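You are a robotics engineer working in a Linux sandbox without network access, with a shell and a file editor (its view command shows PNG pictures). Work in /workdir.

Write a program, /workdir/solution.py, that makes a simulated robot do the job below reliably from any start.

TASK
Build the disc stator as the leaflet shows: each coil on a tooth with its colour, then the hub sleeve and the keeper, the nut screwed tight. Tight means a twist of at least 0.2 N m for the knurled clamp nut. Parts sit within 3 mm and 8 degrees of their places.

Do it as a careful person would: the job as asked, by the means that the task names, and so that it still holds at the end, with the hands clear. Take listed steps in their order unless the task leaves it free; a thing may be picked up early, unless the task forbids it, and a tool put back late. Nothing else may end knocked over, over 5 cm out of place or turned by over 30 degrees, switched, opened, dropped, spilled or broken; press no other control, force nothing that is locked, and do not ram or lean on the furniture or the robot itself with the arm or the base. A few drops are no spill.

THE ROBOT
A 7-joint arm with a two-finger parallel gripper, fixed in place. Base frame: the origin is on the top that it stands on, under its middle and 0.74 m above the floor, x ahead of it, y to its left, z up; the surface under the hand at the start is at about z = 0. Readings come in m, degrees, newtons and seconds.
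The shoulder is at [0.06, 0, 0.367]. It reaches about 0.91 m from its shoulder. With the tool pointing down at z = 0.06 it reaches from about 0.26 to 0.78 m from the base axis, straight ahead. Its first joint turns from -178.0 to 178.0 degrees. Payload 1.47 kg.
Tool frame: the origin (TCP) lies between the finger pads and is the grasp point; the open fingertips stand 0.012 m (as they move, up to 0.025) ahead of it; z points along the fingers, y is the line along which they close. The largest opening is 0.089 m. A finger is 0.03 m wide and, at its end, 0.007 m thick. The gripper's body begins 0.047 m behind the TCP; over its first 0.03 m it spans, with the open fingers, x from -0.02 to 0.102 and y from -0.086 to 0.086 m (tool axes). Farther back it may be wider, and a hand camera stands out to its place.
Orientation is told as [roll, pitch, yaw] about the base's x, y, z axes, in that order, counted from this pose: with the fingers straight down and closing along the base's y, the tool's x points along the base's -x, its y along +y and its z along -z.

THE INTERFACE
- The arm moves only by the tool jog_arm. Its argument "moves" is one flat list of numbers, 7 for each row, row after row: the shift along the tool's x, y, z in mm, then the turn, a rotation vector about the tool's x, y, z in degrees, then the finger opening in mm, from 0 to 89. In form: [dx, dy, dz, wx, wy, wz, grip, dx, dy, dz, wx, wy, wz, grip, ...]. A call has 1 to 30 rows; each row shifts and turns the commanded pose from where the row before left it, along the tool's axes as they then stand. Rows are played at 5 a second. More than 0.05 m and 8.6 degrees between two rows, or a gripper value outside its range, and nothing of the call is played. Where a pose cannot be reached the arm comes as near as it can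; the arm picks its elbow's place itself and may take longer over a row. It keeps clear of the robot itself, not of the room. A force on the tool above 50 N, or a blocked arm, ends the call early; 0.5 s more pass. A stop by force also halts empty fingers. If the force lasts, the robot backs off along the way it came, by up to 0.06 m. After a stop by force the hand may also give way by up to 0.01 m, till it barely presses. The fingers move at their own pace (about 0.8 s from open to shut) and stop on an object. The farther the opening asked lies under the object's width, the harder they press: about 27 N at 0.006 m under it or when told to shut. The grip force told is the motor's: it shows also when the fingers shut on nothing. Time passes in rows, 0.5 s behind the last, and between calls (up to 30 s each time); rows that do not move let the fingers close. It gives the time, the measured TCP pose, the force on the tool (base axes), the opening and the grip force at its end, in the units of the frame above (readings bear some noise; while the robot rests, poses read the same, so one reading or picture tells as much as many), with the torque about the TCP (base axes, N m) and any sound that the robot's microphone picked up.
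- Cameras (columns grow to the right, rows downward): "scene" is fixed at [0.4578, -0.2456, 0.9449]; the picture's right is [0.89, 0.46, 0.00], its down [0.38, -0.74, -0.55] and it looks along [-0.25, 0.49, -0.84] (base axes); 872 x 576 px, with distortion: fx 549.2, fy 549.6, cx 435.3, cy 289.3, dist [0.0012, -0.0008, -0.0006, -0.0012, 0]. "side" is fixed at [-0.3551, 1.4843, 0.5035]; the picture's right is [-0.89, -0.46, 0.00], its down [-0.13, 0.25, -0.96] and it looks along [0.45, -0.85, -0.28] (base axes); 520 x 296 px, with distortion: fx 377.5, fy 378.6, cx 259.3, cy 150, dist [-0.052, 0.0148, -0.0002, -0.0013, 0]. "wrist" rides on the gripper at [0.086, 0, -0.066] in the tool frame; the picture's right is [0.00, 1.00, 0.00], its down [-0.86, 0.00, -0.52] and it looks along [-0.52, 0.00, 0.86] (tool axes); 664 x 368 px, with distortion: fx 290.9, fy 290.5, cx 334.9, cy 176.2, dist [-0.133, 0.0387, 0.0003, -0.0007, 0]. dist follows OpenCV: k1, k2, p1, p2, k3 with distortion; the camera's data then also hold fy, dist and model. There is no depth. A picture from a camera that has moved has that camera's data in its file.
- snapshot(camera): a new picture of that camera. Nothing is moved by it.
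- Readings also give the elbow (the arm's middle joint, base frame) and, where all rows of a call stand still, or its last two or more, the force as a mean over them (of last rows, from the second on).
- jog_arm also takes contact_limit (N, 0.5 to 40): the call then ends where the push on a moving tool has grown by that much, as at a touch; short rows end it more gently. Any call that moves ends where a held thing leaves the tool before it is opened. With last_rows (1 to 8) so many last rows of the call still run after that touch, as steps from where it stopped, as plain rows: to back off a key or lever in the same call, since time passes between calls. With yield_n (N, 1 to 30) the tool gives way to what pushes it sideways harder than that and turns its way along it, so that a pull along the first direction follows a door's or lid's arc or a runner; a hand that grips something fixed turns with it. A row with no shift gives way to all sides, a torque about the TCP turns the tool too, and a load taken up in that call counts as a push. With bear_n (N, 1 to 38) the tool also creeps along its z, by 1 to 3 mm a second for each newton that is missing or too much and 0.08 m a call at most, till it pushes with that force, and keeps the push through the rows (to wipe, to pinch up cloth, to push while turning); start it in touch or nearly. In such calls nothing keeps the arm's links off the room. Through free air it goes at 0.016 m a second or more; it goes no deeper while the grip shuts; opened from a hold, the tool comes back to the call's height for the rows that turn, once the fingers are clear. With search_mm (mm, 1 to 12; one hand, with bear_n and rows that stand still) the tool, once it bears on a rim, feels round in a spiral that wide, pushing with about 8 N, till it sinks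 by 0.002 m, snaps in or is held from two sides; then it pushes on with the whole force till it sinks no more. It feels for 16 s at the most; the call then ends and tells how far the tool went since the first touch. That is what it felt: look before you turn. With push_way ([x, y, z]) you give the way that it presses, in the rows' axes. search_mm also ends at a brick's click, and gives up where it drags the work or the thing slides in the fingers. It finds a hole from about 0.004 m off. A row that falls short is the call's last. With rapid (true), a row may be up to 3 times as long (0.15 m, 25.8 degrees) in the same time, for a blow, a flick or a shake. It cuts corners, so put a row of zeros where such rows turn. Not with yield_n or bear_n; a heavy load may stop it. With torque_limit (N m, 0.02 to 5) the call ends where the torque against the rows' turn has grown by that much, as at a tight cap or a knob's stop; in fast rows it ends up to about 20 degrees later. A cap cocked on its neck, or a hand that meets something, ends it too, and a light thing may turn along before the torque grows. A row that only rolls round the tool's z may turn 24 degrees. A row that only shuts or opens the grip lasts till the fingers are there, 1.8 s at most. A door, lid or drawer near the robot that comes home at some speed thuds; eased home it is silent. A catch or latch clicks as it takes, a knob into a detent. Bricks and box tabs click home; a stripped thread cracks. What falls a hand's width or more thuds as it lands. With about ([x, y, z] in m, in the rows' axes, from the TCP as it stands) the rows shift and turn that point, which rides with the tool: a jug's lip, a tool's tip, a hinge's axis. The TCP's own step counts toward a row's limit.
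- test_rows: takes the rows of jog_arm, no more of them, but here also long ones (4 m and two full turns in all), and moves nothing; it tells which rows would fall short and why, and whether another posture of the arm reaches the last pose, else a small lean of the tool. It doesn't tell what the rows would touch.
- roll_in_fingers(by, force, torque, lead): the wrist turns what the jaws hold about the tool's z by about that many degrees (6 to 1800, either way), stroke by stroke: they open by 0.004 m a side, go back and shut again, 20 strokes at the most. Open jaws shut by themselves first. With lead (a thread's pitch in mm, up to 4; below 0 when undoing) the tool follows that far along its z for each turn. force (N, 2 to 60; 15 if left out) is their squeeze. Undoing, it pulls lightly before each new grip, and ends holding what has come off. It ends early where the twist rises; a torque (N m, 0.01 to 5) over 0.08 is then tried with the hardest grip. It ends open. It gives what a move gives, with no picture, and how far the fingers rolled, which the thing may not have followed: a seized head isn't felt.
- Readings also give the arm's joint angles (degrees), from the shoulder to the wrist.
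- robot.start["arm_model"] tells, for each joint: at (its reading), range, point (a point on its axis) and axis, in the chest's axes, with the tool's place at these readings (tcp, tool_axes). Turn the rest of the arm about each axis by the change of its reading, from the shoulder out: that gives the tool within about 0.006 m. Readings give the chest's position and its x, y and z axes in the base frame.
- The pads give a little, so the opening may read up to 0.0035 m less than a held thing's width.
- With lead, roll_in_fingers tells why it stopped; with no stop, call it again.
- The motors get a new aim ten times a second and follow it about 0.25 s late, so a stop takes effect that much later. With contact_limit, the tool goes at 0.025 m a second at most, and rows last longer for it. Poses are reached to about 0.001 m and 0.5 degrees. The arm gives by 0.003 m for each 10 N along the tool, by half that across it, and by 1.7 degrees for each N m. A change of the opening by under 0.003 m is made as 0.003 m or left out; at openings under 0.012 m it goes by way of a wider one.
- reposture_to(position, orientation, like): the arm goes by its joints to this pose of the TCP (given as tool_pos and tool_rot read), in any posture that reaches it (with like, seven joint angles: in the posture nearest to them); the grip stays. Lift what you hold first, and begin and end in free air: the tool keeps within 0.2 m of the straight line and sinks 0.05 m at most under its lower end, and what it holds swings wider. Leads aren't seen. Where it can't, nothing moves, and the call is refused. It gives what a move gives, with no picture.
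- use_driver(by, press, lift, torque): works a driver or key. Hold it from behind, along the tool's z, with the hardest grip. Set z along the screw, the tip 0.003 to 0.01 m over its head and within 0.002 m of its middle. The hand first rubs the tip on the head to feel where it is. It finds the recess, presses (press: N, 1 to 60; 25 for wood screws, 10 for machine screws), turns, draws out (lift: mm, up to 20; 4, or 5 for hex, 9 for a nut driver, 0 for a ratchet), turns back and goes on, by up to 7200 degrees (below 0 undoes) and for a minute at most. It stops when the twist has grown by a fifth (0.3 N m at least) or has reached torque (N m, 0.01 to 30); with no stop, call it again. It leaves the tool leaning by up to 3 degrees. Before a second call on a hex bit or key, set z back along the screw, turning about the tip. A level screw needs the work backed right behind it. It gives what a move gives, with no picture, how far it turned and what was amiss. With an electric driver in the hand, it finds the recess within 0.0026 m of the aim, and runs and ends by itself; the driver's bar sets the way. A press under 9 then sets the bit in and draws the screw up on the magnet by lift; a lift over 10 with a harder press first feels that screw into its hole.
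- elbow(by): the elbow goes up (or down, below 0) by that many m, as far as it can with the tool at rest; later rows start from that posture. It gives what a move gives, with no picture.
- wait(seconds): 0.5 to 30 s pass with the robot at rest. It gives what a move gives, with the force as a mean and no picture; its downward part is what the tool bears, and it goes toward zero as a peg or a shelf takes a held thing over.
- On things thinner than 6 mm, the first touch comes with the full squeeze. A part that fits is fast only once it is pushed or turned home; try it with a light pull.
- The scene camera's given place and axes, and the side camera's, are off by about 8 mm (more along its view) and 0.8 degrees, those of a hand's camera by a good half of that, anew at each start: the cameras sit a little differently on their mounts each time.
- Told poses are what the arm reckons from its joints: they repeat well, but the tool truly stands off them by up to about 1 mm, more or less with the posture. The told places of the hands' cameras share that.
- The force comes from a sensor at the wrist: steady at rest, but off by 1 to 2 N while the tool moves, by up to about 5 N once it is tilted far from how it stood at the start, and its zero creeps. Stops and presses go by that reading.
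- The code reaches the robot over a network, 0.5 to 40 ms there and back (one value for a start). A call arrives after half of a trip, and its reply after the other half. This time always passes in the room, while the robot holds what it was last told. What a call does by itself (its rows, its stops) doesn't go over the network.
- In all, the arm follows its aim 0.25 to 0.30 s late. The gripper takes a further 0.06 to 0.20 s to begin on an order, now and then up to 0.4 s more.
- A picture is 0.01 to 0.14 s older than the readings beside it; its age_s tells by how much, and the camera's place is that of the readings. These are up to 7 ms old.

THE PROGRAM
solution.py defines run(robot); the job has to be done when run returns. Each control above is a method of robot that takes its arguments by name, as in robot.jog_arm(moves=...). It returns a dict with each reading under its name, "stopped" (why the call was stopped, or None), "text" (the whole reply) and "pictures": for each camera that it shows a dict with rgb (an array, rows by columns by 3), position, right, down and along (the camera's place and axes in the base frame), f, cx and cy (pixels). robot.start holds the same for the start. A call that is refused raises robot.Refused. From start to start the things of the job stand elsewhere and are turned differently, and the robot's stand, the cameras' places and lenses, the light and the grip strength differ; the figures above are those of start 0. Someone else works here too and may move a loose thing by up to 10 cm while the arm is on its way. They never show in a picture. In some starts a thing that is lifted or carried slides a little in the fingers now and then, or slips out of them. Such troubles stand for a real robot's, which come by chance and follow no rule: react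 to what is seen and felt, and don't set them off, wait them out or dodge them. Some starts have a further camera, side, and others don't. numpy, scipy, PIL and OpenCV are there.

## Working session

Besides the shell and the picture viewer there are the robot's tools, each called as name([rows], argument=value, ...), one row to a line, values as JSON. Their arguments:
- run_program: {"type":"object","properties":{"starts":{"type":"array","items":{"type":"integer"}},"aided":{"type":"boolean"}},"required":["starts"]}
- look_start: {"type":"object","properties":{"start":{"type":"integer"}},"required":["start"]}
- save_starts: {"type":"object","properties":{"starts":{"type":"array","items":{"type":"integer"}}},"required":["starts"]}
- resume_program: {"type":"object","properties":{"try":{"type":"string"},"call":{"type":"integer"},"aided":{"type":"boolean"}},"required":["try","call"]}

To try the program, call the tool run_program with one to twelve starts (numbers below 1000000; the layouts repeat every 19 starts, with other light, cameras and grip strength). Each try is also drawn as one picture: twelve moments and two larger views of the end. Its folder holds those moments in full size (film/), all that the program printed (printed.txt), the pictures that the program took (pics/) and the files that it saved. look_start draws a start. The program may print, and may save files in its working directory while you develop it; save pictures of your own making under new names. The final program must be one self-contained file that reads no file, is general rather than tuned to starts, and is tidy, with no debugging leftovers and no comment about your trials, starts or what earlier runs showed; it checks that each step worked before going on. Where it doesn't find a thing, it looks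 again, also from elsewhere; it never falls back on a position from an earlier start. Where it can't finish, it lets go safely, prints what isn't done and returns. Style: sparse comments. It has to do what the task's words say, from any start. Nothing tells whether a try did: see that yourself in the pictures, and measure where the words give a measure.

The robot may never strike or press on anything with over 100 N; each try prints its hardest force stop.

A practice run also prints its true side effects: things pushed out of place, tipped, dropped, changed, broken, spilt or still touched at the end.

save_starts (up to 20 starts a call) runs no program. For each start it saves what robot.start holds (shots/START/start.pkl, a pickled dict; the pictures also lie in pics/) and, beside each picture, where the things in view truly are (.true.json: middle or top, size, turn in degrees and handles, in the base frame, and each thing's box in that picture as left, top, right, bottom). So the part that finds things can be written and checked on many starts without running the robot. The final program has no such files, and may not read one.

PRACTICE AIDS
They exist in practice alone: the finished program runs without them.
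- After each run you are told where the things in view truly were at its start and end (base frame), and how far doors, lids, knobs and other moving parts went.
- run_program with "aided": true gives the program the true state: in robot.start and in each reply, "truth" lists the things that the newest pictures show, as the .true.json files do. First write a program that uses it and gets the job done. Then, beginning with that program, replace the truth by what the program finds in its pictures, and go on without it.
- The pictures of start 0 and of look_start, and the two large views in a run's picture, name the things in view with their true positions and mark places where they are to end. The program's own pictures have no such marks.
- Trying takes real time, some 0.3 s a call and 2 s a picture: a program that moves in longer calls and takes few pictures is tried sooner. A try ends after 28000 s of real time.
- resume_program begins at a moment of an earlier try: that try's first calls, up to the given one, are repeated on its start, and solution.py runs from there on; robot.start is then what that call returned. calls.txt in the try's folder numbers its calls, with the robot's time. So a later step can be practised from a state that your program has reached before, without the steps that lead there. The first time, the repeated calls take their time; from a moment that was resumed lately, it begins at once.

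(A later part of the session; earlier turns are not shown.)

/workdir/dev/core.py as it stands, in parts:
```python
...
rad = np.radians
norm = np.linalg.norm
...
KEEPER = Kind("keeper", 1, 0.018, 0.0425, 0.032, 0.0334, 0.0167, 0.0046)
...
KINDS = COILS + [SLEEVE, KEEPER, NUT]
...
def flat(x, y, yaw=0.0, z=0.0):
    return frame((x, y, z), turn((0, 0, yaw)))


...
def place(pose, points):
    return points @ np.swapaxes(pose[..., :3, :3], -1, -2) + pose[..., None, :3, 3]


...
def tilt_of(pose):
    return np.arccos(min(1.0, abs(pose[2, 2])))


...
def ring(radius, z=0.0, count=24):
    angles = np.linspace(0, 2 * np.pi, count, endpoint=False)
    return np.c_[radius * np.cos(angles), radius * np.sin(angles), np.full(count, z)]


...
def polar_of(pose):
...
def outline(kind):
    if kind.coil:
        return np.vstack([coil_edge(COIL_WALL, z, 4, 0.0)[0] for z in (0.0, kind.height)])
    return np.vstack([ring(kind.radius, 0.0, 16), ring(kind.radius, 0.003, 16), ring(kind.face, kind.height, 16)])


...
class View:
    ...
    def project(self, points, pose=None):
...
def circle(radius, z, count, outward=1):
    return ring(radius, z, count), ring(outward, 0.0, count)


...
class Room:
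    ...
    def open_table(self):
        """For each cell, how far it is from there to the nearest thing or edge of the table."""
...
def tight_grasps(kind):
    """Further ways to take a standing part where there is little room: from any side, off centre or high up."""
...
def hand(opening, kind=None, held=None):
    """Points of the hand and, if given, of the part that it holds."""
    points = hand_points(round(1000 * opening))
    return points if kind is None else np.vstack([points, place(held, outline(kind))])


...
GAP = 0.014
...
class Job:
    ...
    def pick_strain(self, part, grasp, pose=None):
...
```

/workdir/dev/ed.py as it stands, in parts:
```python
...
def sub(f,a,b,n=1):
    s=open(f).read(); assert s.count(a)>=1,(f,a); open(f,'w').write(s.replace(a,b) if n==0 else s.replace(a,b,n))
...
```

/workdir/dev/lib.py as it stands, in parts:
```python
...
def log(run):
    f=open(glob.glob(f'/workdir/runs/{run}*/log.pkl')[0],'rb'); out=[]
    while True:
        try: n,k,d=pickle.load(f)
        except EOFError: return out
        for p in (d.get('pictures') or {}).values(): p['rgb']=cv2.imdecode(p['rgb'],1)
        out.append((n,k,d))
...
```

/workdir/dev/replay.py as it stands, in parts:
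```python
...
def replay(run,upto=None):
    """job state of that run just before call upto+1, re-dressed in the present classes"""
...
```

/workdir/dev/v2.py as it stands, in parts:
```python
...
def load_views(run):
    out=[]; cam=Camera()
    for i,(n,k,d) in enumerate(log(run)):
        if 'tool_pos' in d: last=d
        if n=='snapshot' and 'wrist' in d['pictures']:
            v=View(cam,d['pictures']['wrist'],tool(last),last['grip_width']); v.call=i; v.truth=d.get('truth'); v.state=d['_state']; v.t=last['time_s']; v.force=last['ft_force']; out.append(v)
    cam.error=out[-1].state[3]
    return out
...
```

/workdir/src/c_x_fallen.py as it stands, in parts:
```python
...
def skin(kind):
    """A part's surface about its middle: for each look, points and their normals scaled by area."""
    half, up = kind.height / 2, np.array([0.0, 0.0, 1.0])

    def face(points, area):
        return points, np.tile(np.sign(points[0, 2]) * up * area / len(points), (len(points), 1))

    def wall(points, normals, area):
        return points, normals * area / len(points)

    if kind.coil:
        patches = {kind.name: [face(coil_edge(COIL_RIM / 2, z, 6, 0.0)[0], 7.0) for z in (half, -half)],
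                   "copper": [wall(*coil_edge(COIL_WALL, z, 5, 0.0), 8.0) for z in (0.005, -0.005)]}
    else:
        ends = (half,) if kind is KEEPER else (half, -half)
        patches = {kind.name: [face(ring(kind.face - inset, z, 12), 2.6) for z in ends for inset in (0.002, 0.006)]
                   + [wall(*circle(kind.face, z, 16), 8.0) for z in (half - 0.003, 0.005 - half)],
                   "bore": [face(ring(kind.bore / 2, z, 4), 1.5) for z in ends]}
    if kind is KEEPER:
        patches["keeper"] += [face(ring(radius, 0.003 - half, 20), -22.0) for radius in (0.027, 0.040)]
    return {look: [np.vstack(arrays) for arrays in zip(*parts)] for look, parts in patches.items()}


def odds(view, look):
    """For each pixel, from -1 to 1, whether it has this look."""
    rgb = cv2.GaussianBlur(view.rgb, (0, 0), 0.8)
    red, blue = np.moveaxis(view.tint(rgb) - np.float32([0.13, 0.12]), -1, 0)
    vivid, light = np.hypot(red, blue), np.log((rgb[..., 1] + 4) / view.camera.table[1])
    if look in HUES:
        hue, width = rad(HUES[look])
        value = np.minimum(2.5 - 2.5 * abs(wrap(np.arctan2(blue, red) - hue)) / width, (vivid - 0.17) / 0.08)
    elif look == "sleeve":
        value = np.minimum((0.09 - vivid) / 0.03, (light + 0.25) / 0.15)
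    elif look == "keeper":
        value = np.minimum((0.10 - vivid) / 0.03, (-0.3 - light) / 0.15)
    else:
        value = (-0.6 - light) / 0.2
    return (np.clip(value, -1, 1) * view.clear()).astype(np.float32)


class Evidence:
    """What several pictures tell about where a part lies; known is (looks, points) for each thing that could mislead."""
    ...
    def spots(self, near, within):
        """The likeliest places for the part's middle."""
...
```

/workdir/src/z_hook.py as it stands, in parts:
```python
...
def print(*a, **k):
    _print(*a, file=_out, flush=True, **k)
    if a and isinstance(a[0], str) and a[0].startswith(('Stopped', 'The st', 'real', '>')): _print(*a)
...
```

```bash
cd /workdir/src; sed -n 346,700p f_job.py; cat g_run.py y_drop.py z_hook.py
```

```text
                arm.grip(opening)
                self.forget(part)
                raise Trouble(f"the fingers did not close properly on the {kind.name} part")
            self.room.parts.remove(part)
            self.kind, self.held, self.grasp = kind, held, grasp
        finally:
            arm.line(backed(arm.pose, LIFT))
        self.check_grip()

    def forget(self, part):
        self.room.parts.remove(part)
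        self.leads.append(part.pose[:2, 3])

    def recheck(self, part, view, tolerance):
        """Brings a standing part's pose up to date; it is trouble if it has moved by more than the tolerance."""
        before = part.pose
        for within, least in ((0.012, 0.3), (0.12, 0.45)) if view else ():
            for found in find_parts(view, part.kind, before, within):
                if found.score > least and self.is_new(found, part):
                    part.pose = found.pose if part.kind.coil else flat(*found.pose[:2, 3], yaw_of(before))
                    if apart(part.pose, before) > tolerance or abs(yaw_of(inverse(before) @ part.pose)) > rad(12):
                        raise Trouble(f"the {part.kind.name} part is not where it was")
                    return
        if view:
            self.forget(part)
            raise Trouble(f"the {part.kind.name} part has gone")

    def shift(self, part):
        """Moves a part that offers no grip with the shut fingertips."""
        arm, room, kind, options = self.arm, self.room, part.kind, []
        if not part.fallen:
            self.recheck(part, self.look_at(part.pose[:3, 3], 0.18), 0.008)
        body = place(raised(part.pose, 0.002), outline(kind))

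        def strains(poses):
            free = [room.clearance(raised(poses, by), hand(0.0), disc="fine", skip=part) for by in (0.0, HOVER)]
            return np.array([strain(pose, least) for pose, least in zip(poses, np.minimum(*free))])

        for starts, shifts in strokes(part):
            costs = strains(starts) + 2 * starts[:, 2, 2]
            starts, costs = starts[np.argsort(costs)[:30]], np.sort(costs)[:30]
            for shift in shifts:
                way = np.vstack([body + share * shift for share in (0.25, 0.5, 0.75, 1.0)])
                blocked = room.distance(way, "fine", part).min() < 0.002 or not room.table[room.index(way)].any()
                after = flat(*(part.pose[:3, 3] + shift)[:2], yaw_of(part.pose))
                grip = 20 if blocked else min(self.pick_strain(part, grasp, after)[0] for grasp in grasps(kind)[::3])
                total = costs + min(grip, 10 + 10 * blocked) + strains(frame(shift) @ starts)
                options += [(cost, start, shift) for cost, start in zip(total, starts) if np.isfinite(cost)]
        tried = len(self.refused)
        for cost, start, shift in sorted(options, key=lambda option: option[0]):
            if len(self.refused) < tried + 6 and not self.was_refused(start):
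                self.refused.append(start)
                if self.travel(raised(start, HOVER), 0.0, [start, frame(shift) @ start]):
                    touched = arm.line(raised(start, -0.002), step=0.004, contact_limit=3)
                    print("> drag", np.round(start[:3, 3], 3), np.round(shift, 3), np.round(np.degrees(polar_of(start)[3:])), "%.1f %.4f" % (cost, arm.pose[2, 3] - start[2, 3]), arm.reply["ft_force"])  # DEV
                    arm.line(frame(shift - (0, 0, 0.001 * bool(touched))) @ arm.pose, step=0.008, contact_limit=10)
                    arm.line(raised(arm.pose, HOVER))
                    self.forget(part)
                    raise Trouble(f"the {kind.name} part offers no grip")
        raise Trouble(f"there is no room to take the {kind.name} part")

    def measure_held(self, view):
        """Finds how the part sits in the fingers, in which it may have slid."""
        def attempt(x, z, spread):
            guess = view.tool @ frame((x, 0, z)) @ self.held
            return fit(view, contours(view, self.kind, guess), guess, spread)

        found = attempt(0, 0, GRIPPED)
        print("  held q %.2f" % found.quality, end="")  # DEV
        if found.quality < 0.65:
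            slid = max((attempt(x, z, SLID) for x in (0, -0.005, 0.005) for z in (0.001, 0.006)), key=lambda f: f.quality)
            found = slid if slid.quality > found.quality + 0.15 else found
            print("/%.2f" % slid.quality, end="")  # DEV
        print(np.round(as_six(inverse(view.tool @ self.held) @ found.pose) * ([1000] * 3 + [57.3] * 3), 1), end="")  # DEV
        if found.quality > 0.45:
            self.held = inverse(view.tool) @ found.pose
        view.hidden.append(place(view.tool @ self.held, outline(self.kind)))

    def measure_disc(self, view):
        disc = self.room.disc
        found = fit_disc(view, disc, SETTLED)
        print(" disc q %.2f" % found.quality, np.round(as_six(inverse(disc) @ found.pose) * ([1000] * 3 + [57.3] * 3), 1)[[0, 1, 2, 5]])  # DEV
        if found.quality < 0.6 or apart(found.pose, disc) > 0.006:
            self.find_disc_again()
            raise Trouble("the disc was not where it had been")
        self.room.disc = flat(*found.pose[:2, 3], yaw_of(found.pose))

    def find_disc_again(self):
        old = self.room.disc
        for distance, twist in ((0.22, None), (0.30, 0.0), (0.25, rad(90)), (0.25, rad(-90))):
            view = self.look_at(old[:3, 3] + (0, 0, TOOTH_TOP), distance, twist)
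            found = find_disc(view, old, 0.14) if view else Fit(old)
            if found.quality > 0.45:
                pose = same_turn(flat(*found.pose[:2, 3], yaw_of(found.pose)), old)
                turns = [pose @ flat(0, 0, angle) for angle in wrap(TOOTH_ANGLES)]
                self.room.disc = max(turns, key=lambda disc: self.likeness(view, disc) - 0.01 * abs(yaw_of(inverse(old) @ disc)))
                return

    def likeness(self, view, disc):
        """How well the dots and the coils fitted so far agree with the disc standing so."""
        score = sum(COLOURS[i] == colour for i, colour in zip(dot_colours(view, disc).argmax(1), self.teeth))
        for kind, slot in self.room.fitted[:9]:
            rim = view.project(place(self.room.seat(kind, slot, disc), coil_edge(COIL_RIM / 2, kind.height)[0]))
            score += np.median(view.strength(kind.name, view.sample(view.rgb, rim))) > 0.1
        return score

    def aim(self, slot, above):
        """The tool pose that holds the part level, this far above its seat."""
        return raised(self.room.seat(self.kind, slot), above) @ inverse(self.held)

    def insert(self, slot):
        arm, kind = self.arm, self.kind
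        entry = self.entry(kind) - kind.seat
        final = entry - 0.003 if kind is NUT else self.let_go_height(kind, self.grasp)
        if not self.travel(self.aim(slot, entry + 0.012), then=[self.aim(slot, final)]):
            self.refused.append(self.aim(slot, final))
            raise Trouble("the arm cannot get to the disc that way")
        for offset in [(0, 0), (0, 0), (1.5, 0), (-1.5, 0), (0, 1.5), (0, -1.5)]:
            view = self.look()
            self.measure_held(view)
            self.measure_disc(view)
            shift = frame((*np.multiply(offset, 0.001), 0))
            arm.line(shift @ self.aim(slot, entry + 0.005))
            self.check_grip()
            stopped = arm.line(shift @ self.aim(slot, final - 0.0005), step=0.004, contact_limit=5)
            self.check_grip()
            print("  in h %.1f" % (((arm.pose @ self.held)[2, 3] - kind.seat) * 1000), np.round(1000 * (inverse(self.room.seat(kind, slot)) @ arm.pose @ self.held)[:2, 3], 1), arm.reply["ft_force"], bool(stopped))  # DEV
            if self.has_taken() if kind is NUT else not stopped or self.is_on() or self.feel_in():
                return
            arm.line(self.aim(slot, entry + 0.012))
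            self.check_grip()
        raise Trouble(f"the {kind.name} part does not go on")

    def is_on(self):
        return (self.arm.pose @ self.held)[2, 3] < self.entry(self.kind) - 0.0048

    def feel_in(self):
        """Lets a part that rests on its tooth or stud feel round until it sinks."""
        arm = self.arm
        arm.read(self.robot.jog_arm(moves=arm.rows([arm.pose] * 3, arm.opening), bear_n=7, search_mm=3,
                                    push_way=(-arm.pose[2, :3]).tolist()))
        self.check_grip()
        print("  felt h %.1f" % (((arm.pose @ self.held)[2, 3] - self.kind.seat) * 1000), arm.reply["ft_force"], (arm.reply["stopped"] or "")[:50], arm.reply["time_s"])  # DEV
        return self.is_on()

    def has_taken(self):
        """Turns the nut a little, pressed on the stud, and tells whether it then withstands a light pull."""
        arm = self.arm
        arm.screw(0.0015, rad(40))
        pressed = arm.reply["ft_force"][2]  # DEV
        arm.screw(-0.0035, 0.0)
        print("  pull", pressed, arm.reply["ft_force"][2])  # DEV
        self.check_grip()
        return arm.reply["ft_force"][2] < -4.0

    def let_go(self, gap, rise):
        arm = self.arm
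        self.kind = self.held = None
        arm.grip(arm.width + gap)
        arm.line(raised(arm.pose, rise))

    def confirm(self, kind, slot):
        """Checks that a part that was let go lies on its seat; in doubt, presses it down and feels its height."""
        arm, seat, view = self.arm, self.room.seat(kind, slot), self.look()
        found = fit(view, contours(view, kind, seat), seat, SEATED)
        error = inverse(seat) @ found.pose
        print("  seated q %.2f" % found.quality, np.round(as_six(error) * ([1000] * 3 + [57.3] * 3), 1))  # DEV
        if found.quality > 0.55 and error[2, 3] < 0.002 and tilt_of(error) < rad(4):
            return
        opening = kind.width - 0.010
        top = frame((0, 0, kind.height + tip_ahead(opening)))
        poses = [top @ frame(rotation=grasp.pose[:3, :3]) for grasp in grasps(kind) if grasp.plain]
        for pose in sorted((seat @ pose for pose in poses), key=lambda pose: abs(polar_of(pose)[3] - polar_of(arm.pose)[3])):
            above = raised(pose, self.entry(kind) + 0.03 - kind.seat - kind.height)
            if abs(polar_of(pose)[3]) < MAX_TWIST and self.travel(above, opening, [pose]):
                touched = arm.line(raised(pose, -0.005), step=0.004, contact_limit=8)
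                height = arm.pose[2, 3] - pose[2, 3]
                print("  pressed %.1f" % (1000 * height), bool(touched))  # DEV
                arm.line(above)
                if touched and height < 0.002:
                    return
                self.leads.append(seat[:2, 3])
                raise Trouble(f"the {kind.name} part is not on its seat")

    def set_aside(self, wanted):
        """Sets the held part down on a free spot, turned so that it can be taken with the wanted grasp."""
        arm, room, kind, grasp = self.arm, self.room, self.kind, self.grasp
        space = room.open_table()[::4, ::4]
        spots, space = room.cells[::4, ::4][space > 0.03], space[space > 0.03]
        reach = norm(spots - SHOULDER[:2], axis=1)
        for part in room.parts:
            space = np.minimum(space, norm(spots - part.pose[:2, 3], axis=1) - part.kind.radius)
        costs = (norm(spots - arm.pose[:2, 3], axis=1) + norm(spots - room.disc[:2, 3], axis=1)
                 + 15 * np.maximum(0.05 + kind.radius - space, 0) + 5 * np.maximum(abs(reach - 0.45) - 0.12, 0))
        options = []
        for i in np.argsort(costs)[:60:6]:
            for yaw in rad(np.arange(0, 360, 30)):
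                pose = flat(*spots[i], yaw)
                cost = self.pick_strain(None, grasp, pose)[0] + kind.coil * self.pick_strain(None, wanted, pose)[0]
                twist = abs(polar_of(pose @ grasp.pose)[3] - polar_of(arm.pose)[3])
                if np.isfinite(cost):
                    options.append((costs[i] + cost + 0.2 * twist, pose))
        for _, pose in sorted(options, key=lambda option: option[0])[:8]:
            if self.travel(raised(pose, LIFT) @ inverse(self.held), then=[pose @ inverse(self.held)]):
                self.measure_held(self.look())
                arm.line(raised(pose, 0.008) @ inverse(self.held))
                arm.line(raised(pose, -0.002) @ inverse(self.held), step=0.003, contact_limit=4)
                self.check_grip()
                self.let_go(GAP, LIFT)
                room.parts.append(Part(kind, pose, 1.0, True))
                return
        raise Trouble("there is no free spot on the table")

    def fit_part(self, kind):
        """Takes a part of this kind, a fallen one first, and fits it or sets it down for a better grip."""
        parts = [part for part in self.room.parts if part.kind is kind]
        parts = [part for part in parts if part.fallen] or parts
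        puts = self.plan_puts(kind)
        wanted = min(puts, key=lambda grasp: puts[grasp][0])
        if puts[wanted][0] == np.inf:
            self.refused.clear()
            raise Trouble(f"there is no room to fit a {kind.name} part")
        part, grasp, opening, slot = self.plan_pick(parts, puts) or self.shift(parts[0])
        self.pick(part, grasp, opening)
        if slot is None:
            self.set_aside(wanted)
            return
        self.insert(slot)
        if kind is NUT:
            self.let_go(0.012, 0.0)
        else:
            self.let_go(0.008, self.entry(kind) + 0.025 - kind.seat)
            self.confirm(kind, slot)
        self.room.fitted.append((kind, slot))

    def screw(self):
        """Runs the nut down, then tightens it with the hardest grip until it stands a twist of over 0.2 N m."""
        arm, opening = self.arm, NUT.width + 0.012
        home = polar_of(self.room.seat(NUT, 0.0) @ grasps(NUT)[0].pose) + (0, 0, 0.002, 0, 0, 0)
        arm.opening = opening
        for first, last in rad([(-88, 88), (-88, 0), (0, 88), (-40, 40), (-88, -40), (40, 88)]):
            start = np.r_[home[:3], first, 0, 0]
            poses = sweep(start, np.r_[home[:3], last, 0, 0], angle=rad(20))
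            if self.room.clearance(poses, hand(opening), disc=None).min() > 0.005 and not arm.shortfall(poses, opening):
                break
        limits, stage, turned = (0.15, 0.32, 0.32, 0.27, 0.24, 0.21), 0, 0.0
        while turned < rad(3600):
            arm.swing(start)
            arm.grip(0.0)
            if abs(arm.width - NUT.width) > 0.004:
                arm.grip(opening)
                raise Trouble("the nut is not between the fingers")
            print("  grip", arm.reply["grip_force"], arm.reply["ft_force"], end="")  # DEV
            angle, step = (min(last - first, rad(80)), rad(3)) if stage else (last - first, rad(8))
            stopped = arm.screw(0.0 if stage else NUT_PITCH * angle / (2 * np.pi), angle, step, torque_limit=limits[stage])
            print(" limit", limits[stage], "%.0f" % np.degrees(polar_of(arm.pose)[3]), arm.reply["ft_force"], arm.reply["moment"][2], (stopped or "")[:50])  # DEV
            arm.grip(opening)
            firm = "torque" in (stopped or "")
            if firm and stage >= 3:
                return
            stage = (stage + 1) % len(limits) if firm or stage else 0
            turned += angle
        raise Trouble("the nut is not tight")

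    # ------------------------------------------------------------ the whole

    def prepare(self):
        self.arm.unfold()
        self.scan()
        self.survey()
        self.persist(self.calibrate, lambda: self.survey(rad(17)), 3)
        self.redraw()
        self.take_stock(self.views)
        print([(p.kind.name[:3], round(float(p.score), 2)) for p in self.room.parts], self.room.leaflet is not None)  # DEV

    def persist(self, step, remedy, tries):
        for left in reversed(range(tries)):
            try:
                return step()
            except (Trouble, self.robot.Refused) as trouble:
                print("  TROUBLE", trouble, self.arm.reply["time_s"])  # DEV
                if not left or isinstance(trouble, Lost):
                    raise
                remedy()

    def recover(self):
        """Empties the hand after a mishap."""
        if self.kind is not None:
            self.persist(lambda: self.kind is None or self.set_aside(self.grasp), lambda: None, 3)

    def add(self, kind):
        count = self.left(kind)
        for _ in range(4):
            if self.missing(kind):
                self.search(kind)
            self.fit_part(kind)
            if self.left(kind) < count:
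                return
        raise Trouble(f"no grip on the {kind.name} part serves to fit it")

    def build(self):
        self.prepare()
        for kind in KINDS:
            for _ in range(kind.count):
                self.persist(lambda: self.add(kind), self.recover, 10)
        self.persist(self.screw, self.recover, 2)

    def withdraw(self):
        """Sets down what is still held and takes the hand clear."""
        arm = self.arm
        if self.kind is not None:
            arm.line(raised(arm.pose, -(arm.pose @ self.held)[2, 3]), step=0.004, contact_limit=4)
            self.let_go(0.008, LIFT)
        for rise in (0.12, 0.08, 0.04):
            poses = [raised(arm.pose, rise * share) for share in (0.5, 1.0)]
            if self.room.clearance(poses, hand(arm.width), disc=None).min() > 0.003:
                arm.line(poses[-1])
                break


def same_turn(pose, disc):
    """The disc pose turned by whole teeth so that it comes nearest to an earlier one."""
    teeth = np.round(wrap(yaw_of(disc) - yaw_of(pose)) / TOOTH_ANGLES[1])
    return pose @ flat(0, 0, teeth * TOOTH_ANGLES[1])


def run(robot):
    job = Job(robot)
    try:
        job.build()
    except (Trouble, robot.Refused) as trouble:
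        left = [f"{job.left(kind)} x {kind.name}" for kind in KINDS if job.left(kind)]
        print(f"Stopped: {trouble}. Not done: {', '.join(left + ['tightening the nut'])}.")
    else:
        print("The stator is built and the nut is tight.")
    job.withdraw()


_rng = np.random.default_rng()
_P = {"coil": 0.3, "other": 0.9}
_dropped = {}
_insert, _swing = Job.insert, Arm.swing
def _insert2(self, slot):
    key = len(self.room.fitted)
    self.arm._drop = (self, _rng.uniform(0.0, 0.10)) if _rng.random() < _P["coil" if self.kind.coil else "other"] and not _dropped.get(key) else None
    try: return _insert(self, slot)
    finally: self.arm._drop = None
def _swing2(self, polar):
    if getattr(self, "_drop", None):
        job, r = self._drop
        r = max(r, 0.065) if job.kind.coil else r
        poses = sweep(polar_of(self.pose), polar)[1:]
        near = [i for i, p in enumerate(poses) if apart(p, job.room.disc) < r + 0.005]
        if near:
            self._drop = None; _dropped[len(job.room.fitted)] = True
            i = near[0]
            rows = self.rows([self.pose, *poses[:i + 2]], self.opening)
            for k in range(i, len(rows) // 7): rows[7 * k + 6] = 1000 * self.width + 12
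            rows += [0, 0, 0, 0, 0, 0, 1000 * self.width + 12] * 2
            self.read(self.robot.jog_arm(moves=rows)); self.grip(self.opening)
            t = [(x["centre"], x["tilt"]) for x in self.robot.snapshot(camera="scene").get("truth", []) if job.kind.name in x["name"]]
            print("> DROP", job.kind.name, "r %.3f" % apart(self.pose, job.room.disc), [x for x in t if x[1] > 3 or x[0][2] > 0.024][:2], self.reply["time_s"])
            return "dropped"
    return _swing(self, polar)
Job.insert, Arm.swing = _insert2, _swing2


import pickle as _pickle, time as _time
_JOBS = []
_init = Job.__init__
def _init2(self, robot): _JOBS.append(self); self.kind = self.held = None; _init(self, robot)
Job.__init__ = _init2
class _Recorder:
    def __init__(s, robot):
        s._r = robot; s.Refused = robot.Refused; s.start = robot.start; s._f = open('log.pkl', 'wb'); s._save('start', {}, robot.start)
    def _save(s, name, k, d):
        d = dict(d)
        if _JOBS: j = _JOBS[-1]; d['_state'] = (j.kind and j.kind.name, j.held, j.room.disc, j.camera.error)
        if d.get('pictures'):
            d['pictures'] = {c: {**p, 'rgb': cv2.imencode('.png', np.asarray(p['rgb']))[1]} for c, p in d['pictures'].items()}
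        _pickle.dump((name, k, d), s._f); s._f.flush()
    def __getattr__(s, name):
        def call(**k):
            try: d = getattr(s._r, name)(**k)
            except s.Refused as e:
                s._save(name, k, {'refused': str(e)}); raise
            s._save(name, k, d); return d
        return call
_run = run
_out = open('dev.txt', 'w'); _print = print
def print(*a, **k):
    _print(*a, file=_out, flush=True, **k)
    if a and isinstance(a[0], str) and a[0].startswith(('Stopped', 'The st', 'real', '>')): _print(*a)
def run(robot):
    t = _time.time(); c = _time.process_time()
    try: _run(_Recorder(robot))
    finally: print('real %.0f s, cpu %.0f s' % (_time.time() - t, _time.process_time() - c))
```

```bash
cd /workdir/dev; ls; cat build.sh ed.py lib.py v2.py w12.py; ls ../runs | tail -30
```

```text
base.py
build.sh
cal0.npy
cal7.npy
cal7b.npy
cam.py
core.py
ed.py
jt.py
lib.py
ls.py
replay.py
sh.py
sheet.py
src_021
summ.py
t1.py
t2.py
t3.py
t4.py
t5.py
t6.py
t7.py
t8.py
t9.py
u1.py
u2.py
u3.py
u4.py
v1.py
v2.py
v3.py
v4.py
v5.py
v6.py
v7.py
v8.py
v9.py
w1.py
w10.py
w11.py
w12.py
w13.py
w14.py
w15.py
w16.py
w2.py
w3.py
w4.py
w5.py
w6.py
w7.py
w8.py
w9.py
#!/bin/bash
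cd /workdir/src; cat [a-g]_*.py $1 z_hook.py > ../solution.py; python3 -m py_compile ../solution.py && wc -l ../solution.py
import os; os.chdir('/workdir/src')
def sub(f,a,b,n=1):
    s=open(f).read(); assert s.count(a)>=1,(f,a); open(f,'w').write(s.replace(a,b) if n==0 else s.replace(a,b,n))
def between(f,a,b,new):
    s=open(f).read(); i=s.index(a); j=s.index(b,i) if b else len(s); open(f,'w').write(s[:i]+new+s[j:])
import pickle, glob, sys, json, numpy as np, cv2
def load(parts='a b c d e f g'):
    src=''.join(open(f).read() for p in parts.split() for f in sorted(glob.glob(f'/workdir/src/{p}_*.py')))
    open('/workdir/dev/core.py','w').write(src)
load()
sys.path.insert(0,'/workdir/dev')
from core import *
from cam import start, truth, show, grid
def log(run):
    f=open(glob.glob(f'/workdir/runs/{run}*/log.pkl')[0],'rb'); out=[]
    while True:
        try: n,k,d=pickle.load(f)
        except EOFError: return out
        for p in (d.get('pictures') or {}).values(): p['rgb']=cv2.imdecode(p['rgb'],1)
        out.append((n,k,d))
def tool(d): return frame(d['tool_pos'],Rotation.from_euler('xyz',d['tool_rot'],degrees=True).as_matrix()@np.diag([-1.,1,-1]))
def views(run,cam=None):
    cam=cam or Camera(); out=[]
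    for i,(n,k,d) in enumerate(log(run)):
        if 'tool_pos' in d: last=d
        if n=='snapshot' and 'wrist' in d['pictures']:
            v=View(cam,d['pictures']['wrist'],tool(last),last['grip_width']); v.call=i; v.truth=d.get('truth'); out.append(v)
    return out
def roommap(room):
    im=np.zeros(room.SIZE+(3,),np.float32)
    for f in room.free: im+=f[...,None]*np.array([25,40,25])
    P=np.dstack([room.cells,np.zeros(room.SIZE)])
    if room.leaflet is not None:
        d=room.leaflet_distance(P); im[(d<0.0)&(d>-0.007)]=(255,0,0)
    o=np.maximum(PLATE[0,:2]-room.cells,room.cells-PLATE[1,:2]).max(2); im[abs(o)<0.003]=(0,0,255)
    return np.ascontiguousarray(im[::-1,::-1])
def calib(run):
    import re
    line=[l for l in open(glob.glob(f'/workdir/runs/{run}*/printed.txt')[0]) if l.startswith('cal')][-1]
    a=[np.array(x.split(),float) for x in re.findall(r'\[([^\]]*)\]',line)]
    cam=Camera(); cam.error=nudge(a[0]/1000); return cam,flat(*a[1])
def draw(v,faces,pose,zoom=3,size=(330,230),edges=None,mask=False):
    P=np.vstack([p for f in faces for p,_ in f]); u=v.project(place(pose,P)); c=u.mean(0)
    rgb=v.rgb+(1-v.clear())[...,None]*np.float32([20,0,0])*mask
    w,h=size; o=c-np.array([w,h])/zoom/2*2
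    M=np.array([[zoom,0,-o[0]*zoom],[0,zoom,-o[1]*zoom]]); im=cv2.warpAffine(rgb,M,(2*w,2*h),flags=cv2.INTER_CUBIC)
    for q in (u-o)*zoom: cv2.circle(im,(int(round(q[0])),int(round(q[1]))),1,(255,255,255),-1)
    if edges:
        for q,wt in zip((edges[1]-o)*zoom,edges[3]):
            if wt>0.1: cv2.circle(im,(int(round(q[0])),int(round(q[1]))),1,(0,255,0),-1)
    return im
from lib import *
def load_views(run):
    out=[]; cam=Camera()
    for i,(n,k,d) in enumerate(log(run)):
        if 'tool_pos' in d: last=d
        if n=='snapshot' and 'wrist' in d['pictures']:
            v=View(cam,d['pictures']['wrist'],tool(last),last['grip_width']); v.call=i; v.truth=d.get('truth'); v.state=d['_state']; v.t=last['time_s']; v.force=last['ft_force']; out.append(v)
    cam.error=out[-1].state[3]
    return out
def tpose(t,h): return flat(t['centre'][0],t['centre'][1],rad(t['yaw']),t['centre'][2]-h/2)
def at(V,t): return min(V,key=lambda v:abs(v.t-t))
from v2 import *
rows=[]
for run,t in (('022_start137',514.2),('022_start120',481.6),('022_start122',355)):
    V=[v for v in load_views(run) if v.t<=t+0.01][-3:]
    rows.append(np.hstack([cv2.resize(np.clip(v.rgb[:330,110:550]*1.6,0,255).astype(np.uint8),None,fx=1,fy=1) for v in V]))
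cv2.imwrite('/workdir/v/a.png',np.vstack(rows)[...,::-1])
017_start101
017_start102
017_start103
017_start104
018_start104
019_start105
019_start106
019_start107
019_start108
019_start109
019_start110
019_start111
019_start112
019_start113
020_start113
021_start114
021_start115
021_start116
021_start117
021_start118
021_start119
021_start124
021_start127
021_start129
022_start120
022_start121
022_start122
022_start128
022_start137
022_start146
```

```bash
cd /workdir/dev; python3 w12.py; grep -n "fallen\|rough\|DROP" ../runs/022_start137/dev.txt ../runs/022_start120/dev.txt ../runs/022_start122/dev.txt | cut -c1-200; cat w13.py w14.py
```

```text
../runs/022_start137/dev.txt:21:  rough 0.92 [ 0.297 -0.013  0.025] 35
../runs/022_start137/dev.txt:22:> fallen red 0.93 [ 0.293 -0.013  0.036] 35 153.4
../runs/022_start137/dev.txt:43:> DROP yellow r 0.080 [] 319.3
../runs/022_start137/dev.txt:59:> DROP blue r 0.060 [] 388.4
../runs/022_start137/dev.txt:72:> DROP sleeve r 0.038 [([0.384, -0.054, 0.01], 180)] 446.1
../runs/022_start137/dev.txt:82:> DROP keeper r 0.001 [([0.294, -0.014, 0.045], 0)] 489.9
../runs/022_start137/dev.txt:87:  rough 1.00 [ 0.293 -0.01   0.029] 8
../runs/022_start137/dev.txt:89:> fallen keeper 0.97 [ 0.291 -0.013  0.02 ] 6 514.2
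../runs/022_start120/dev.txt:9:> DROP red r 0.060 [([0.273, -0.316, 0.038], 38)] 84.8
../runs/022_start120/dev.txt:14:  rough 0.96 [ 0.274 -0.32   0.027] 37
../runs/022_start120/dev.txt:15:> fallen red 0.94 [ 0.273 -0.315  0.038] 38 103.5
../runs/022_start120/dev.txt:33:> DROP yellow r 0.060 [([0.114, -0.477, 0.01], 180)] 219.5
../runs/022_start120/dev.txt:49:> DROP yellow r 0.059 [([0.264, -0.22, 0.01], 180), ([0.293, -0.397, 0.022], 180)] 301.3
../runs/022_start120/dev.txt:81:> DROP keeper r 0.000 [([0.239, -0.341, 0.058], 19)] 461.6
../runs/022_start120/dev.txt:86:  rough 0.91 [ 0.244 -0.348  0.029] 27
../runs/022_start120/dev.txt:87:> fallen keeper 1.00 [ 0.237 -0.347  0.03 ] 12 481.6
../runs/022_start122/dev.txt:44:> DROP blue r 0.082 [([0.302, -0.436, 0.01], 180)] 220.6
../runs/022_start122/dev.txt:54:> DROP blue r 0.059 [([0.119, -0.277, 0.01], 180), ([0.304, -0.348, 0.022], 180)] 265.5
../runs/022_start122/dev.txt:63:> DROP sleeve r 0.035 [([0.292, -0.414, 0.01], 180)] 301.9
../runs/022_start122/dev.txt:75:> DROP keeper r 0.001 [([0.364, -0.213, 0.015], 8)] 345.0
../runs/022_start122/dev.txt:80:  rough 0.81 [ 0.08  -0.06   0.049] 63
../runs/022_start122/dev.txt:81:> fallen keeper 0.98 [ 0.097 -0.09   0.084] 17 364.8
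from v2 import *
import os,re
ok=[];bad=[]
def feat(p):
    b,s=arm_balls(p[None]); n=b[0,0]; return [np.hypot(n[0]-0.06,n[1]),n[2],s[0],np.degrees(polar_of(p)[0]),np.hypot(b[0,2,0]-0.06,b[0,2,1])]
for r in sorted(glob.glob('/workdir/runs/02[12]*')):
    for n,k,d in log(os.path.basename(r)):
        if 'tool_pos' in d: last=d; ok.append(feat(tool(d)))
        elif n=='test_rows' and 'body' in (d.get('would fall short') or ''):
            j=int(re.search(r'\(row (\d+)',d['would fall short']).group(1)); p=tool(last)
            for row in np.reshape(k['moves'],(-1,7))[:j]: p=p@nudge(np.r_[row[:3]/1000,rad(row[3:6])])
            bad.append(feat(p)+[float(re.search(r'by ([\d.]+) m',d['would fall short']).group(1))])
ok=np.array(ok); bad=np.unique(np.round(bad,3),axis=0); np.set_printoptions(suppress=True)
ok=np.unique(np.round(ok,2),axis=0); print('neck r, z, span, bearing, wrist r'); print(ok[np.argsort(ok[:,0])[:8]]); print(bad[bad[:,3]<100][:18])
from v2 import *
import os,re
ok=[];bad=[]
def feat(p,w):
    H=hand(w); P=place(p,H); o=np.maximum(PLATE[0]-P,P-PLATE[1]); d=norm(np.maximum(o,0),axis=1)+np.minimum(o.max(1),0)
    cam=H[:,0]>0.05; fing=(H[:,2]>-0.046)&~cam; body=~cam&~fing
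    return [d[fing].min(),d[body].min(),d[cam].min(),*p[:3,3],*np.degrees(polar_of(p)[3:])]
for r in sorted(glob.glob('/workdir/runs/019*')+glob.glob('/workdir/runs/02[12]*')):
    for n,k,d in log(os.path.basename(r)):
        if 'tool_pos' in d:
            last=d
            if d['tool_pos'][2]<0.2 and norm(d['tool_pos'][:2])<0.4: ok.append(feat(tool(d),d['grip_width']))
        elif n=='test_rows' and 'body' in (d.get('would fall short') or ''):
            j=int(re.search(r'\(row (\d+)',d['would fall short']).group(1)); p=tool(last)
            for row in np.reshape(k['moves'],(-1,7))[:j]: p=p@nudge(np.r_[row[:3]/1000,rad(row[3:6])])
            bad.append(feat(p,row[6]/1000)+[float(re.search(r'by ([\d.]+) m',d['would fall short']).group(1))])
np.set_printoptions(suppress=True,linewidth=150); ok=np.array(ok); bad=np.array(bad)
for j in range(3):
    o=ok[np.argsort(ok[:,j])]; keep=[]
    for x in o:
        if all(norm(x[3:5]-y[3:5])>0.02 for y in keep): keep.append(x)
        if len(keep)==3: break
    print(np.round(keep,3))
keep=[]
for x in bad[np.argsort(bad[:,-1])]:
    if all(norm(x[3:6]-y[3:6])>0.01 or norm(x[6:9]-y[6:9])>10 for y in keep): keep.append(x)
print(np.round(keep[:12],3))
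```

View /workdir/v/a.png

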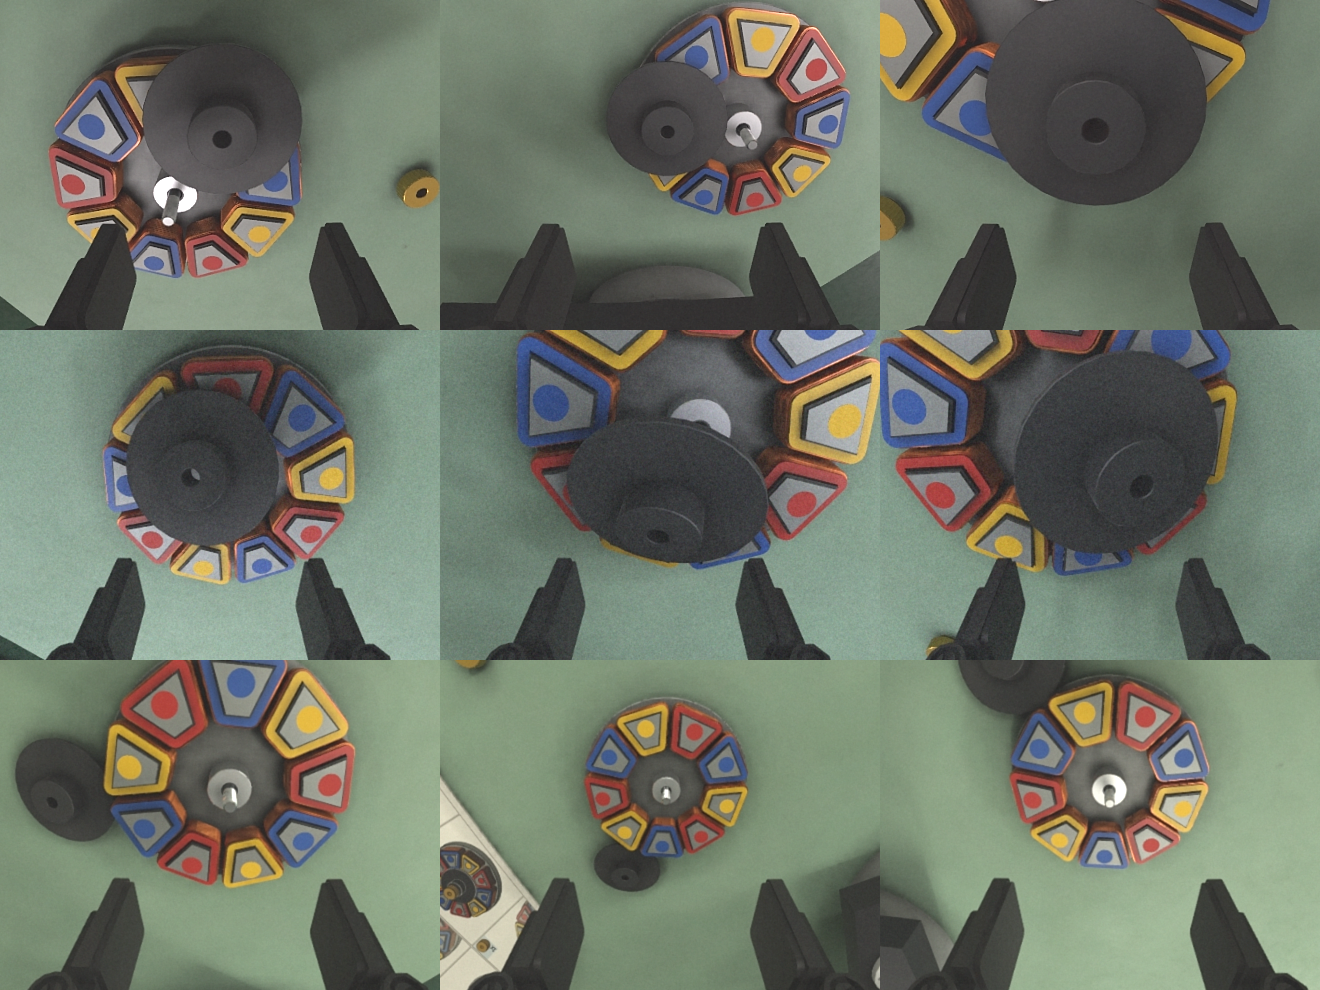

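```bash
cd /workdir/dev; cat > e1.py <<'E'
from ed import *
sub('c_x_fallen.py','''                   "bore": [face(ring(kind.bore / 2, z, 4), 1.5) for z in ends]}
    if kind is KEEPER:
        patches["keeper"] += [face(ring(radius, 0.003 - half, 20), -22.0) for radius in (0.027, 0.040)]
''','''                   "bore": [face(ring(kind.bore / 2, z, 4), 1.5) for z in ends],
                   "edge": [face(ring(radius, z, 16), 2.0) for z in ends for radius in (kind.bore, kind.face)]}
    if kind is KEEPER:
        patches["keeper"] += [face(ring(radius, 0.003 - half, 20), -12.0) for radius in (0.027, 0.039)]
        patches["edge"] += [face(ring(kind.radius, 0.002 - half, 40), -30.0)]
''')
sub('c_x_fallen.py','''    else:
        value = (-0.6 - light) / 0.2
''','''    elif look == "bore":
        value = (-0.6 - light) / 0.2
    else:
        slopes = np.gradient(cv2.GaussianBlur(np.log(rgb + 4), (0, 0), 1.2), axis=(0, 1))
        value = np.tanh(norm(slopes, axis=(0, 3)) / 0.08) * 2 - 1
''')
E
PYTHONPATH=. python3 e1.py; cat > x1.py <<'E'
from v2 import *
rows=[]
for run,t,tr in (('022_start137',514.2,(0.294,-0.014,0.045,0)),('022_start120',481.6,(0.239,-0.341,0.058,19)),('022_start122',355,(0.364,-0.213,0.015,8))):
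    V=[v for v in load_views(run) if v.t<=t+0.01][-3:]
    ev=Evidence(V,KEEPER,[])
    sp=ev.spots(np.array(tr[:2])+(0.03,0.02),0.17)
    ps=sorted(map(ev.best,sp),key=lambda p:-p.score)
    for p in ps: print(run,'%.2f'%p.score,np.round(place(p.pose,np.array([[0,0,0.009]]))[0],3),'%.0f'%np.degrees(tilt_of(p.pose)),tr)
    p=ps[0]; ims=[]
    for v in V:
        im=np.clip(v.rgb*1.6,0,255).astype(np.uint8).copy()
        e=odds(v,'edge'); 
        if v is V[0]: im=np.dstack([((e+1)*127).astype(np.uint8)]*3).copy()
        for q in v.project(place(p.pose,outline(KEEPER))): cv2.circle(im,tuple(np.round(q).astype(int).tolist()),1,(255,0,255),-1)
        ims.append(im[:330,110:550])
    rows.append(np.hstack(ims))
cv2.imwrite('/workdir/v/a.png',np.vstack(rows)[...,::-1])
E
python3 x1.py
```

```text
022_start137 0.75 [ 0.294 -0.014  0.045] 1 (0.294, -0.014, 0.045, 0)
022_start137 0.75 [ 0.294 -0.014  0.046] 1 (0.294, -0.014, 0.045, 0)
022_start137 0.33 [ 0.277 -0.031  0.037] 30 (0.294, -0.014, 0.045, 0)
022_start120 0.79 [ 0.238 -0.34   0.059] 16 (0.239, -0.341, 0.058, 19)
022_start120 0.51 [ 0.238 -0.341  0.04 ] 9 (0.239, -0.341, 0.058, 19)
022_start120 0.44 [ 0.235 -0.371  0.016] 7 (0.239, -0.341, 0.058, 19)
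022_start122 0.64 [ 0.363 -0.211  0.016] 6 (0.364, -0.213, 0.015, 8)
022_start122 0.47 [ 0.274 -0.292  0.01 ] 3 (0.364, -0.213, 0.015, 8)
022_start122 0.46 [ 0.272 -0.292  0.009] 1 (0.364, -0.213, 0.015, 8)
```

```bash
cd /workdir/dev; cat replay.py; tail -22 ../runs/022_start121/dev.txt | cut -c1-180; cat w15.py | head -30
```

```text
from v2 import *
import types, io, contextlib, core
class End(BaseException): pass
class Fake:
    class Refused(Exception): pass
    def __init__(s,L,upto): s.L=L; s.i=0; s.start=L[0][2]; s.upto=upto or len(L)-1
    def __getattr__(s,name):
        def call(**k):
            s.i+=1
            if s.i>s.upto: raise End()
            n,kk,d=s.L[s.i]; assert n==name,(s.i,n,name)
            if 'refused' in d: raise s.Refused(d['refused'])
            return d
        return call
def replay(run,upto=None):
    """job state of that run just before call upto+1, re-dressed in the present classes"""
    src=open(glob.glob(f'/workdir/runs/{run}*/solution.py')[0]).read().split('import pickle as _pickle')[0]
    m=types.ModuleType('old'); sys.modules['old']=m; exec(compile(src,'old','exec'),m.__dict__)
    job=m.Job(Fake(log(run),upto))
    try:
        with contextlib.redirect_stdout(io.StringIO()): job.build()
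    except End: pass
    except m.Trouble as t: print('trouble',t)
    K={k.name:k for k in KINDS}
    job.__class__=Job; job.room.__class__=Room; job.arm.__class__=Arm; job.camera.__class__=Camera
    for v in job.views: v.__class__=View
    job.room.parts=[Part(K[p.kind.name],p.pose,p.score,p.staged) for p in job.room.parts]
    job.room.fitted=[(K[k.name],s) for k,s in getattr(job.room,"fitted",[])]; job.kind=job.kind and K[job.kind.name]; job.room.gaps=None
    return job
  search red [0.35 0.42] 1
  rough 0.77 [0.351 0.507 0.021] 89
> fallen red 0.80 [0.341 0.504 0.021] 88 606.8
> drag [0.344 0.513 0.065] [ 0.04  -0.069  0.   ] [  1.  12. -22.] -2.7 0.0030541190764269144 [-0.5, 0.8, 1.0]
  search red [0.37 0.43] 1
  search red [0.37 0.43] 1
  search red [0.37 0.43] 1
  rough 0.74 [0.352 0.504 0.021] 89
> fallen red 0.82 [0.343 0.501 0.023] 90 638.0
> drag [0.346 0.51  0.067] [ 0.021 -0.077  0.   ] [  1.  12. -22.] -2.6 0.001506449621881345 [-0.3, 0.7, 1.3]
  search red [0.35 0.42] 1
  search red [0.35 0.42] 1
  search red [0.35 0.42] 1
  rough 0.74 [0.354 0.504 0.021] 87
> fallen red 0.82 [0.344 0.501 0.024] 90 669.6
 pick red [0.334 0.501] 48/2.9 w 0.0476 J7 -130.6 t 683.2
  TROUBLE there is no free spot on the table 684.2
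  TROUBLE there is no free spot on the table 684.2
  TROUBLE there is no free spot on the table 684.2
  TROUBLE there is no free spot on the table 684.2
Stopped: there is no free spot on the table. Not done: 1 x red, 3 x yellow, 3 x blue, 1 x sleeve, 1 x keeper, 1 x nut, tightening the nut.
real 444 s, cpu 68 s
from v2 import *
import collections
np.set_printoptions(suppress=True,linewidth=170)
V=[v for v in load_views('022_start121') if v.t<=94][-3:]
part=Evidence(V,KINDS[0],[]).best(np.array([0.333,0.506,0.022])); print(np.round(part.pose,2),part.score)
room=Room(); room.free[:]=True; room.disc=V[-1].state[2]; room.leaflet=flat(0.586-0.0965,0.48,0.0)
why=collections.Counter(); good=[]
for g in grasps(part.kind)+tight_grasps(part.kind):
    pose=part.pose@g.pose
    if pose[2,2]>-0.5: why['flat']+=1
    elif abs(pose[2,1])>0.7: why['roll']+=1
    elif abs(polar_of(pose)[3])>MAX_TWIST: why['twist']+=1
    elif place(pose,hand(g.width+GAP))[:,2].min()<0.002: why['table']+=1
    else:
        poses=np.array([backed(pose,LIFT*s) for s in (0,.5,1)]); good.append((room.clearance(poses,hand(g.width+GAP),disc='fine').min(),g.width,g.awkward,*np.degrees(polar_of(pose)[3:]),pose[2,1]))
print(why,len(good)); print(np.round(sorted(good,reverse=True)[:8],3))
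```

```bash
cd /workdir/dev; cat > x2.py <<'E'
from replay import *
np.set_printoptions(suppress=True,linewidth=170)
job=replay('022_start121')
g=job.grasp; print(np.round(g.pose,3),g.width,g.awkward)
room=job.room
space = room.open_table()[::4, ::4]; print((space>0.03).sum())
spot=(0.35,0.1)
for yaw in rad(np.arange(0,360,60)):
    pose=flat(*spot,yaw)@g.pose
    print(np.round(np.degrees(polar_of(pose)[3:])), pose[2,2], place(pose,hand(g.width+GAP))[:,2].min(), job.pick_strain(None,g,flat(*spot,yaw)))
print(len(job.refused))
E
python3 x2.py
```

```text
Traceback (most recent call last):
  File "/workdir/dev/x2.py", line 3, in <module>
    job=replay('022_start121')
  File "/workdir/dev/replay.py", line 21, in replay
    with contextlib.redirect_stdout(io.StringIO()): job.build()
                                                    ~~~~~~~~~^^
  File "old", line 1676, in build
  File "old", line 1653, in persist
  File "old", line 1676, in <lambda>
  File "old", line 1670, in add
  File "old", line 1602, in fit_part
  File "old", line 1717, in _insert2
  File "old", line 1497, in insert
  File "old", line 1057, in look
  File "/workdir/dev/replay.py", line 11, in call
    n,kk,d=s.L[s.i]; assert n==name,(s.i,n,name)
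                            ^^^^^^^
AssertionError: (74, 'jog_arm', 'snapshot')
```

```bash
cd /workdir/dev; cat > x2.py <<'E'
from replay import *
np.set_printoptions(suppress=True,linewidth=170)
class R: start=log('022_start121')[0][2]
job=Job(R); room=job.room; room.free[:]=True; room.disc=flat(0.3,-0.3)
G=[g for g in tight_grasps(KINDS[0]) if abs(g.awkward-2.9)<0.06 and abs(np.degrees(tilt_of(g.pose))-48)<1]
print(len(G))
for g in G[:3]:
  print(g.width,g.awkward)
  for yaw in rad(np.arange(0,360,60)):
    spot=(0.35,0.2)
    pose=flat(*spot,yaw)@g.pose
    print(np.round(np.degrees(polar_of(pose)[3:])), '%.2f %.4f'%(pose[2,2], place(pose,hand(g.width+GAP))[:,2].min()), job.pick_strain(None,g,flat(*spot,yaw)))
E
python3 x2.py
```

```text
68
0.04835399090471753 2.8939974952403293
[ 34.  40. -27.] -0.67 0.0152 (np.float64(0.059720532956934164), np.float64(0.06235399090471753))
[-25.  43.  20.] -0.67 0.0152 (np.float64(0.04385072026879568), np.float64(0.06235399090471753))
[-85.   4.  48.] -0.67 0.0152 (np.float64(0.14790573032847662), np.float64(0.06235399090471753))
[-145.  -39.   28.] -0.67 0.0152 (np.float64(0.9082837084405606), np.float64(0.06235399090471753))
[154. -43. -21.] -0.67 0.0152 (inf, None)
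[ 94.  -3. -48.] -0.67 0.0152 (np.float64(0.16393368061572489), np.float64(0.06235399090471753))
0.04835399090471753 2.9189974952403297
[ 34.  40. -26.] -0.67 0.0077 (np.float64(0.058478816966494734), np.float64(0.06235399090471753))
[-25.  44.  20.] -0.67 0.0077 (np.float64(0.04291560481256249), np.float64(0.06235399090471753))
[-83.   5.  48.] -0.67 0.0077 (np.float64(0.1456516719688272), np.float64(0.06235399090471753))
[-144.  -39.   28.] -0.67 0.0077 (np.float64(0.8868537668455825), np.float64(0.06235399090471753))
[154. -43. -21.] -0.67 0.0077 (inf, None)
[ 93.  -2. -48.] -0.67 0.0077 (np.float64(0.16166297592509626), np.float64(0.06235399090471753))
0.04835399090471753 2.9189974952403297
[ 35.  39. -28.] -0.67 0.0077 (np.float64(0.06100931107589091), np.float64(0.06235399090471753))
[-26.  43.  21.] -0.67 0.0077 (np.float64(0.04482467645421653), np.float64(0.06235399090471753))
[-86.   3.  48.] -0.67 0.0077 (np.float64(0.15016917437181876), np.float64(0.06235399090471753))
[-146.  -40.   27.] -0.67 0.0077 (np.float64(0.9289233481804837), np.float64(0.06235399090471753))
[155. -43. -20.] -0.67 0.0077 (inf, None)
[ 95.  -4. -48.] -0.67 0.0077 (np.float64(0.1661973293929102), np.float64(0.06235399090471753))
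```

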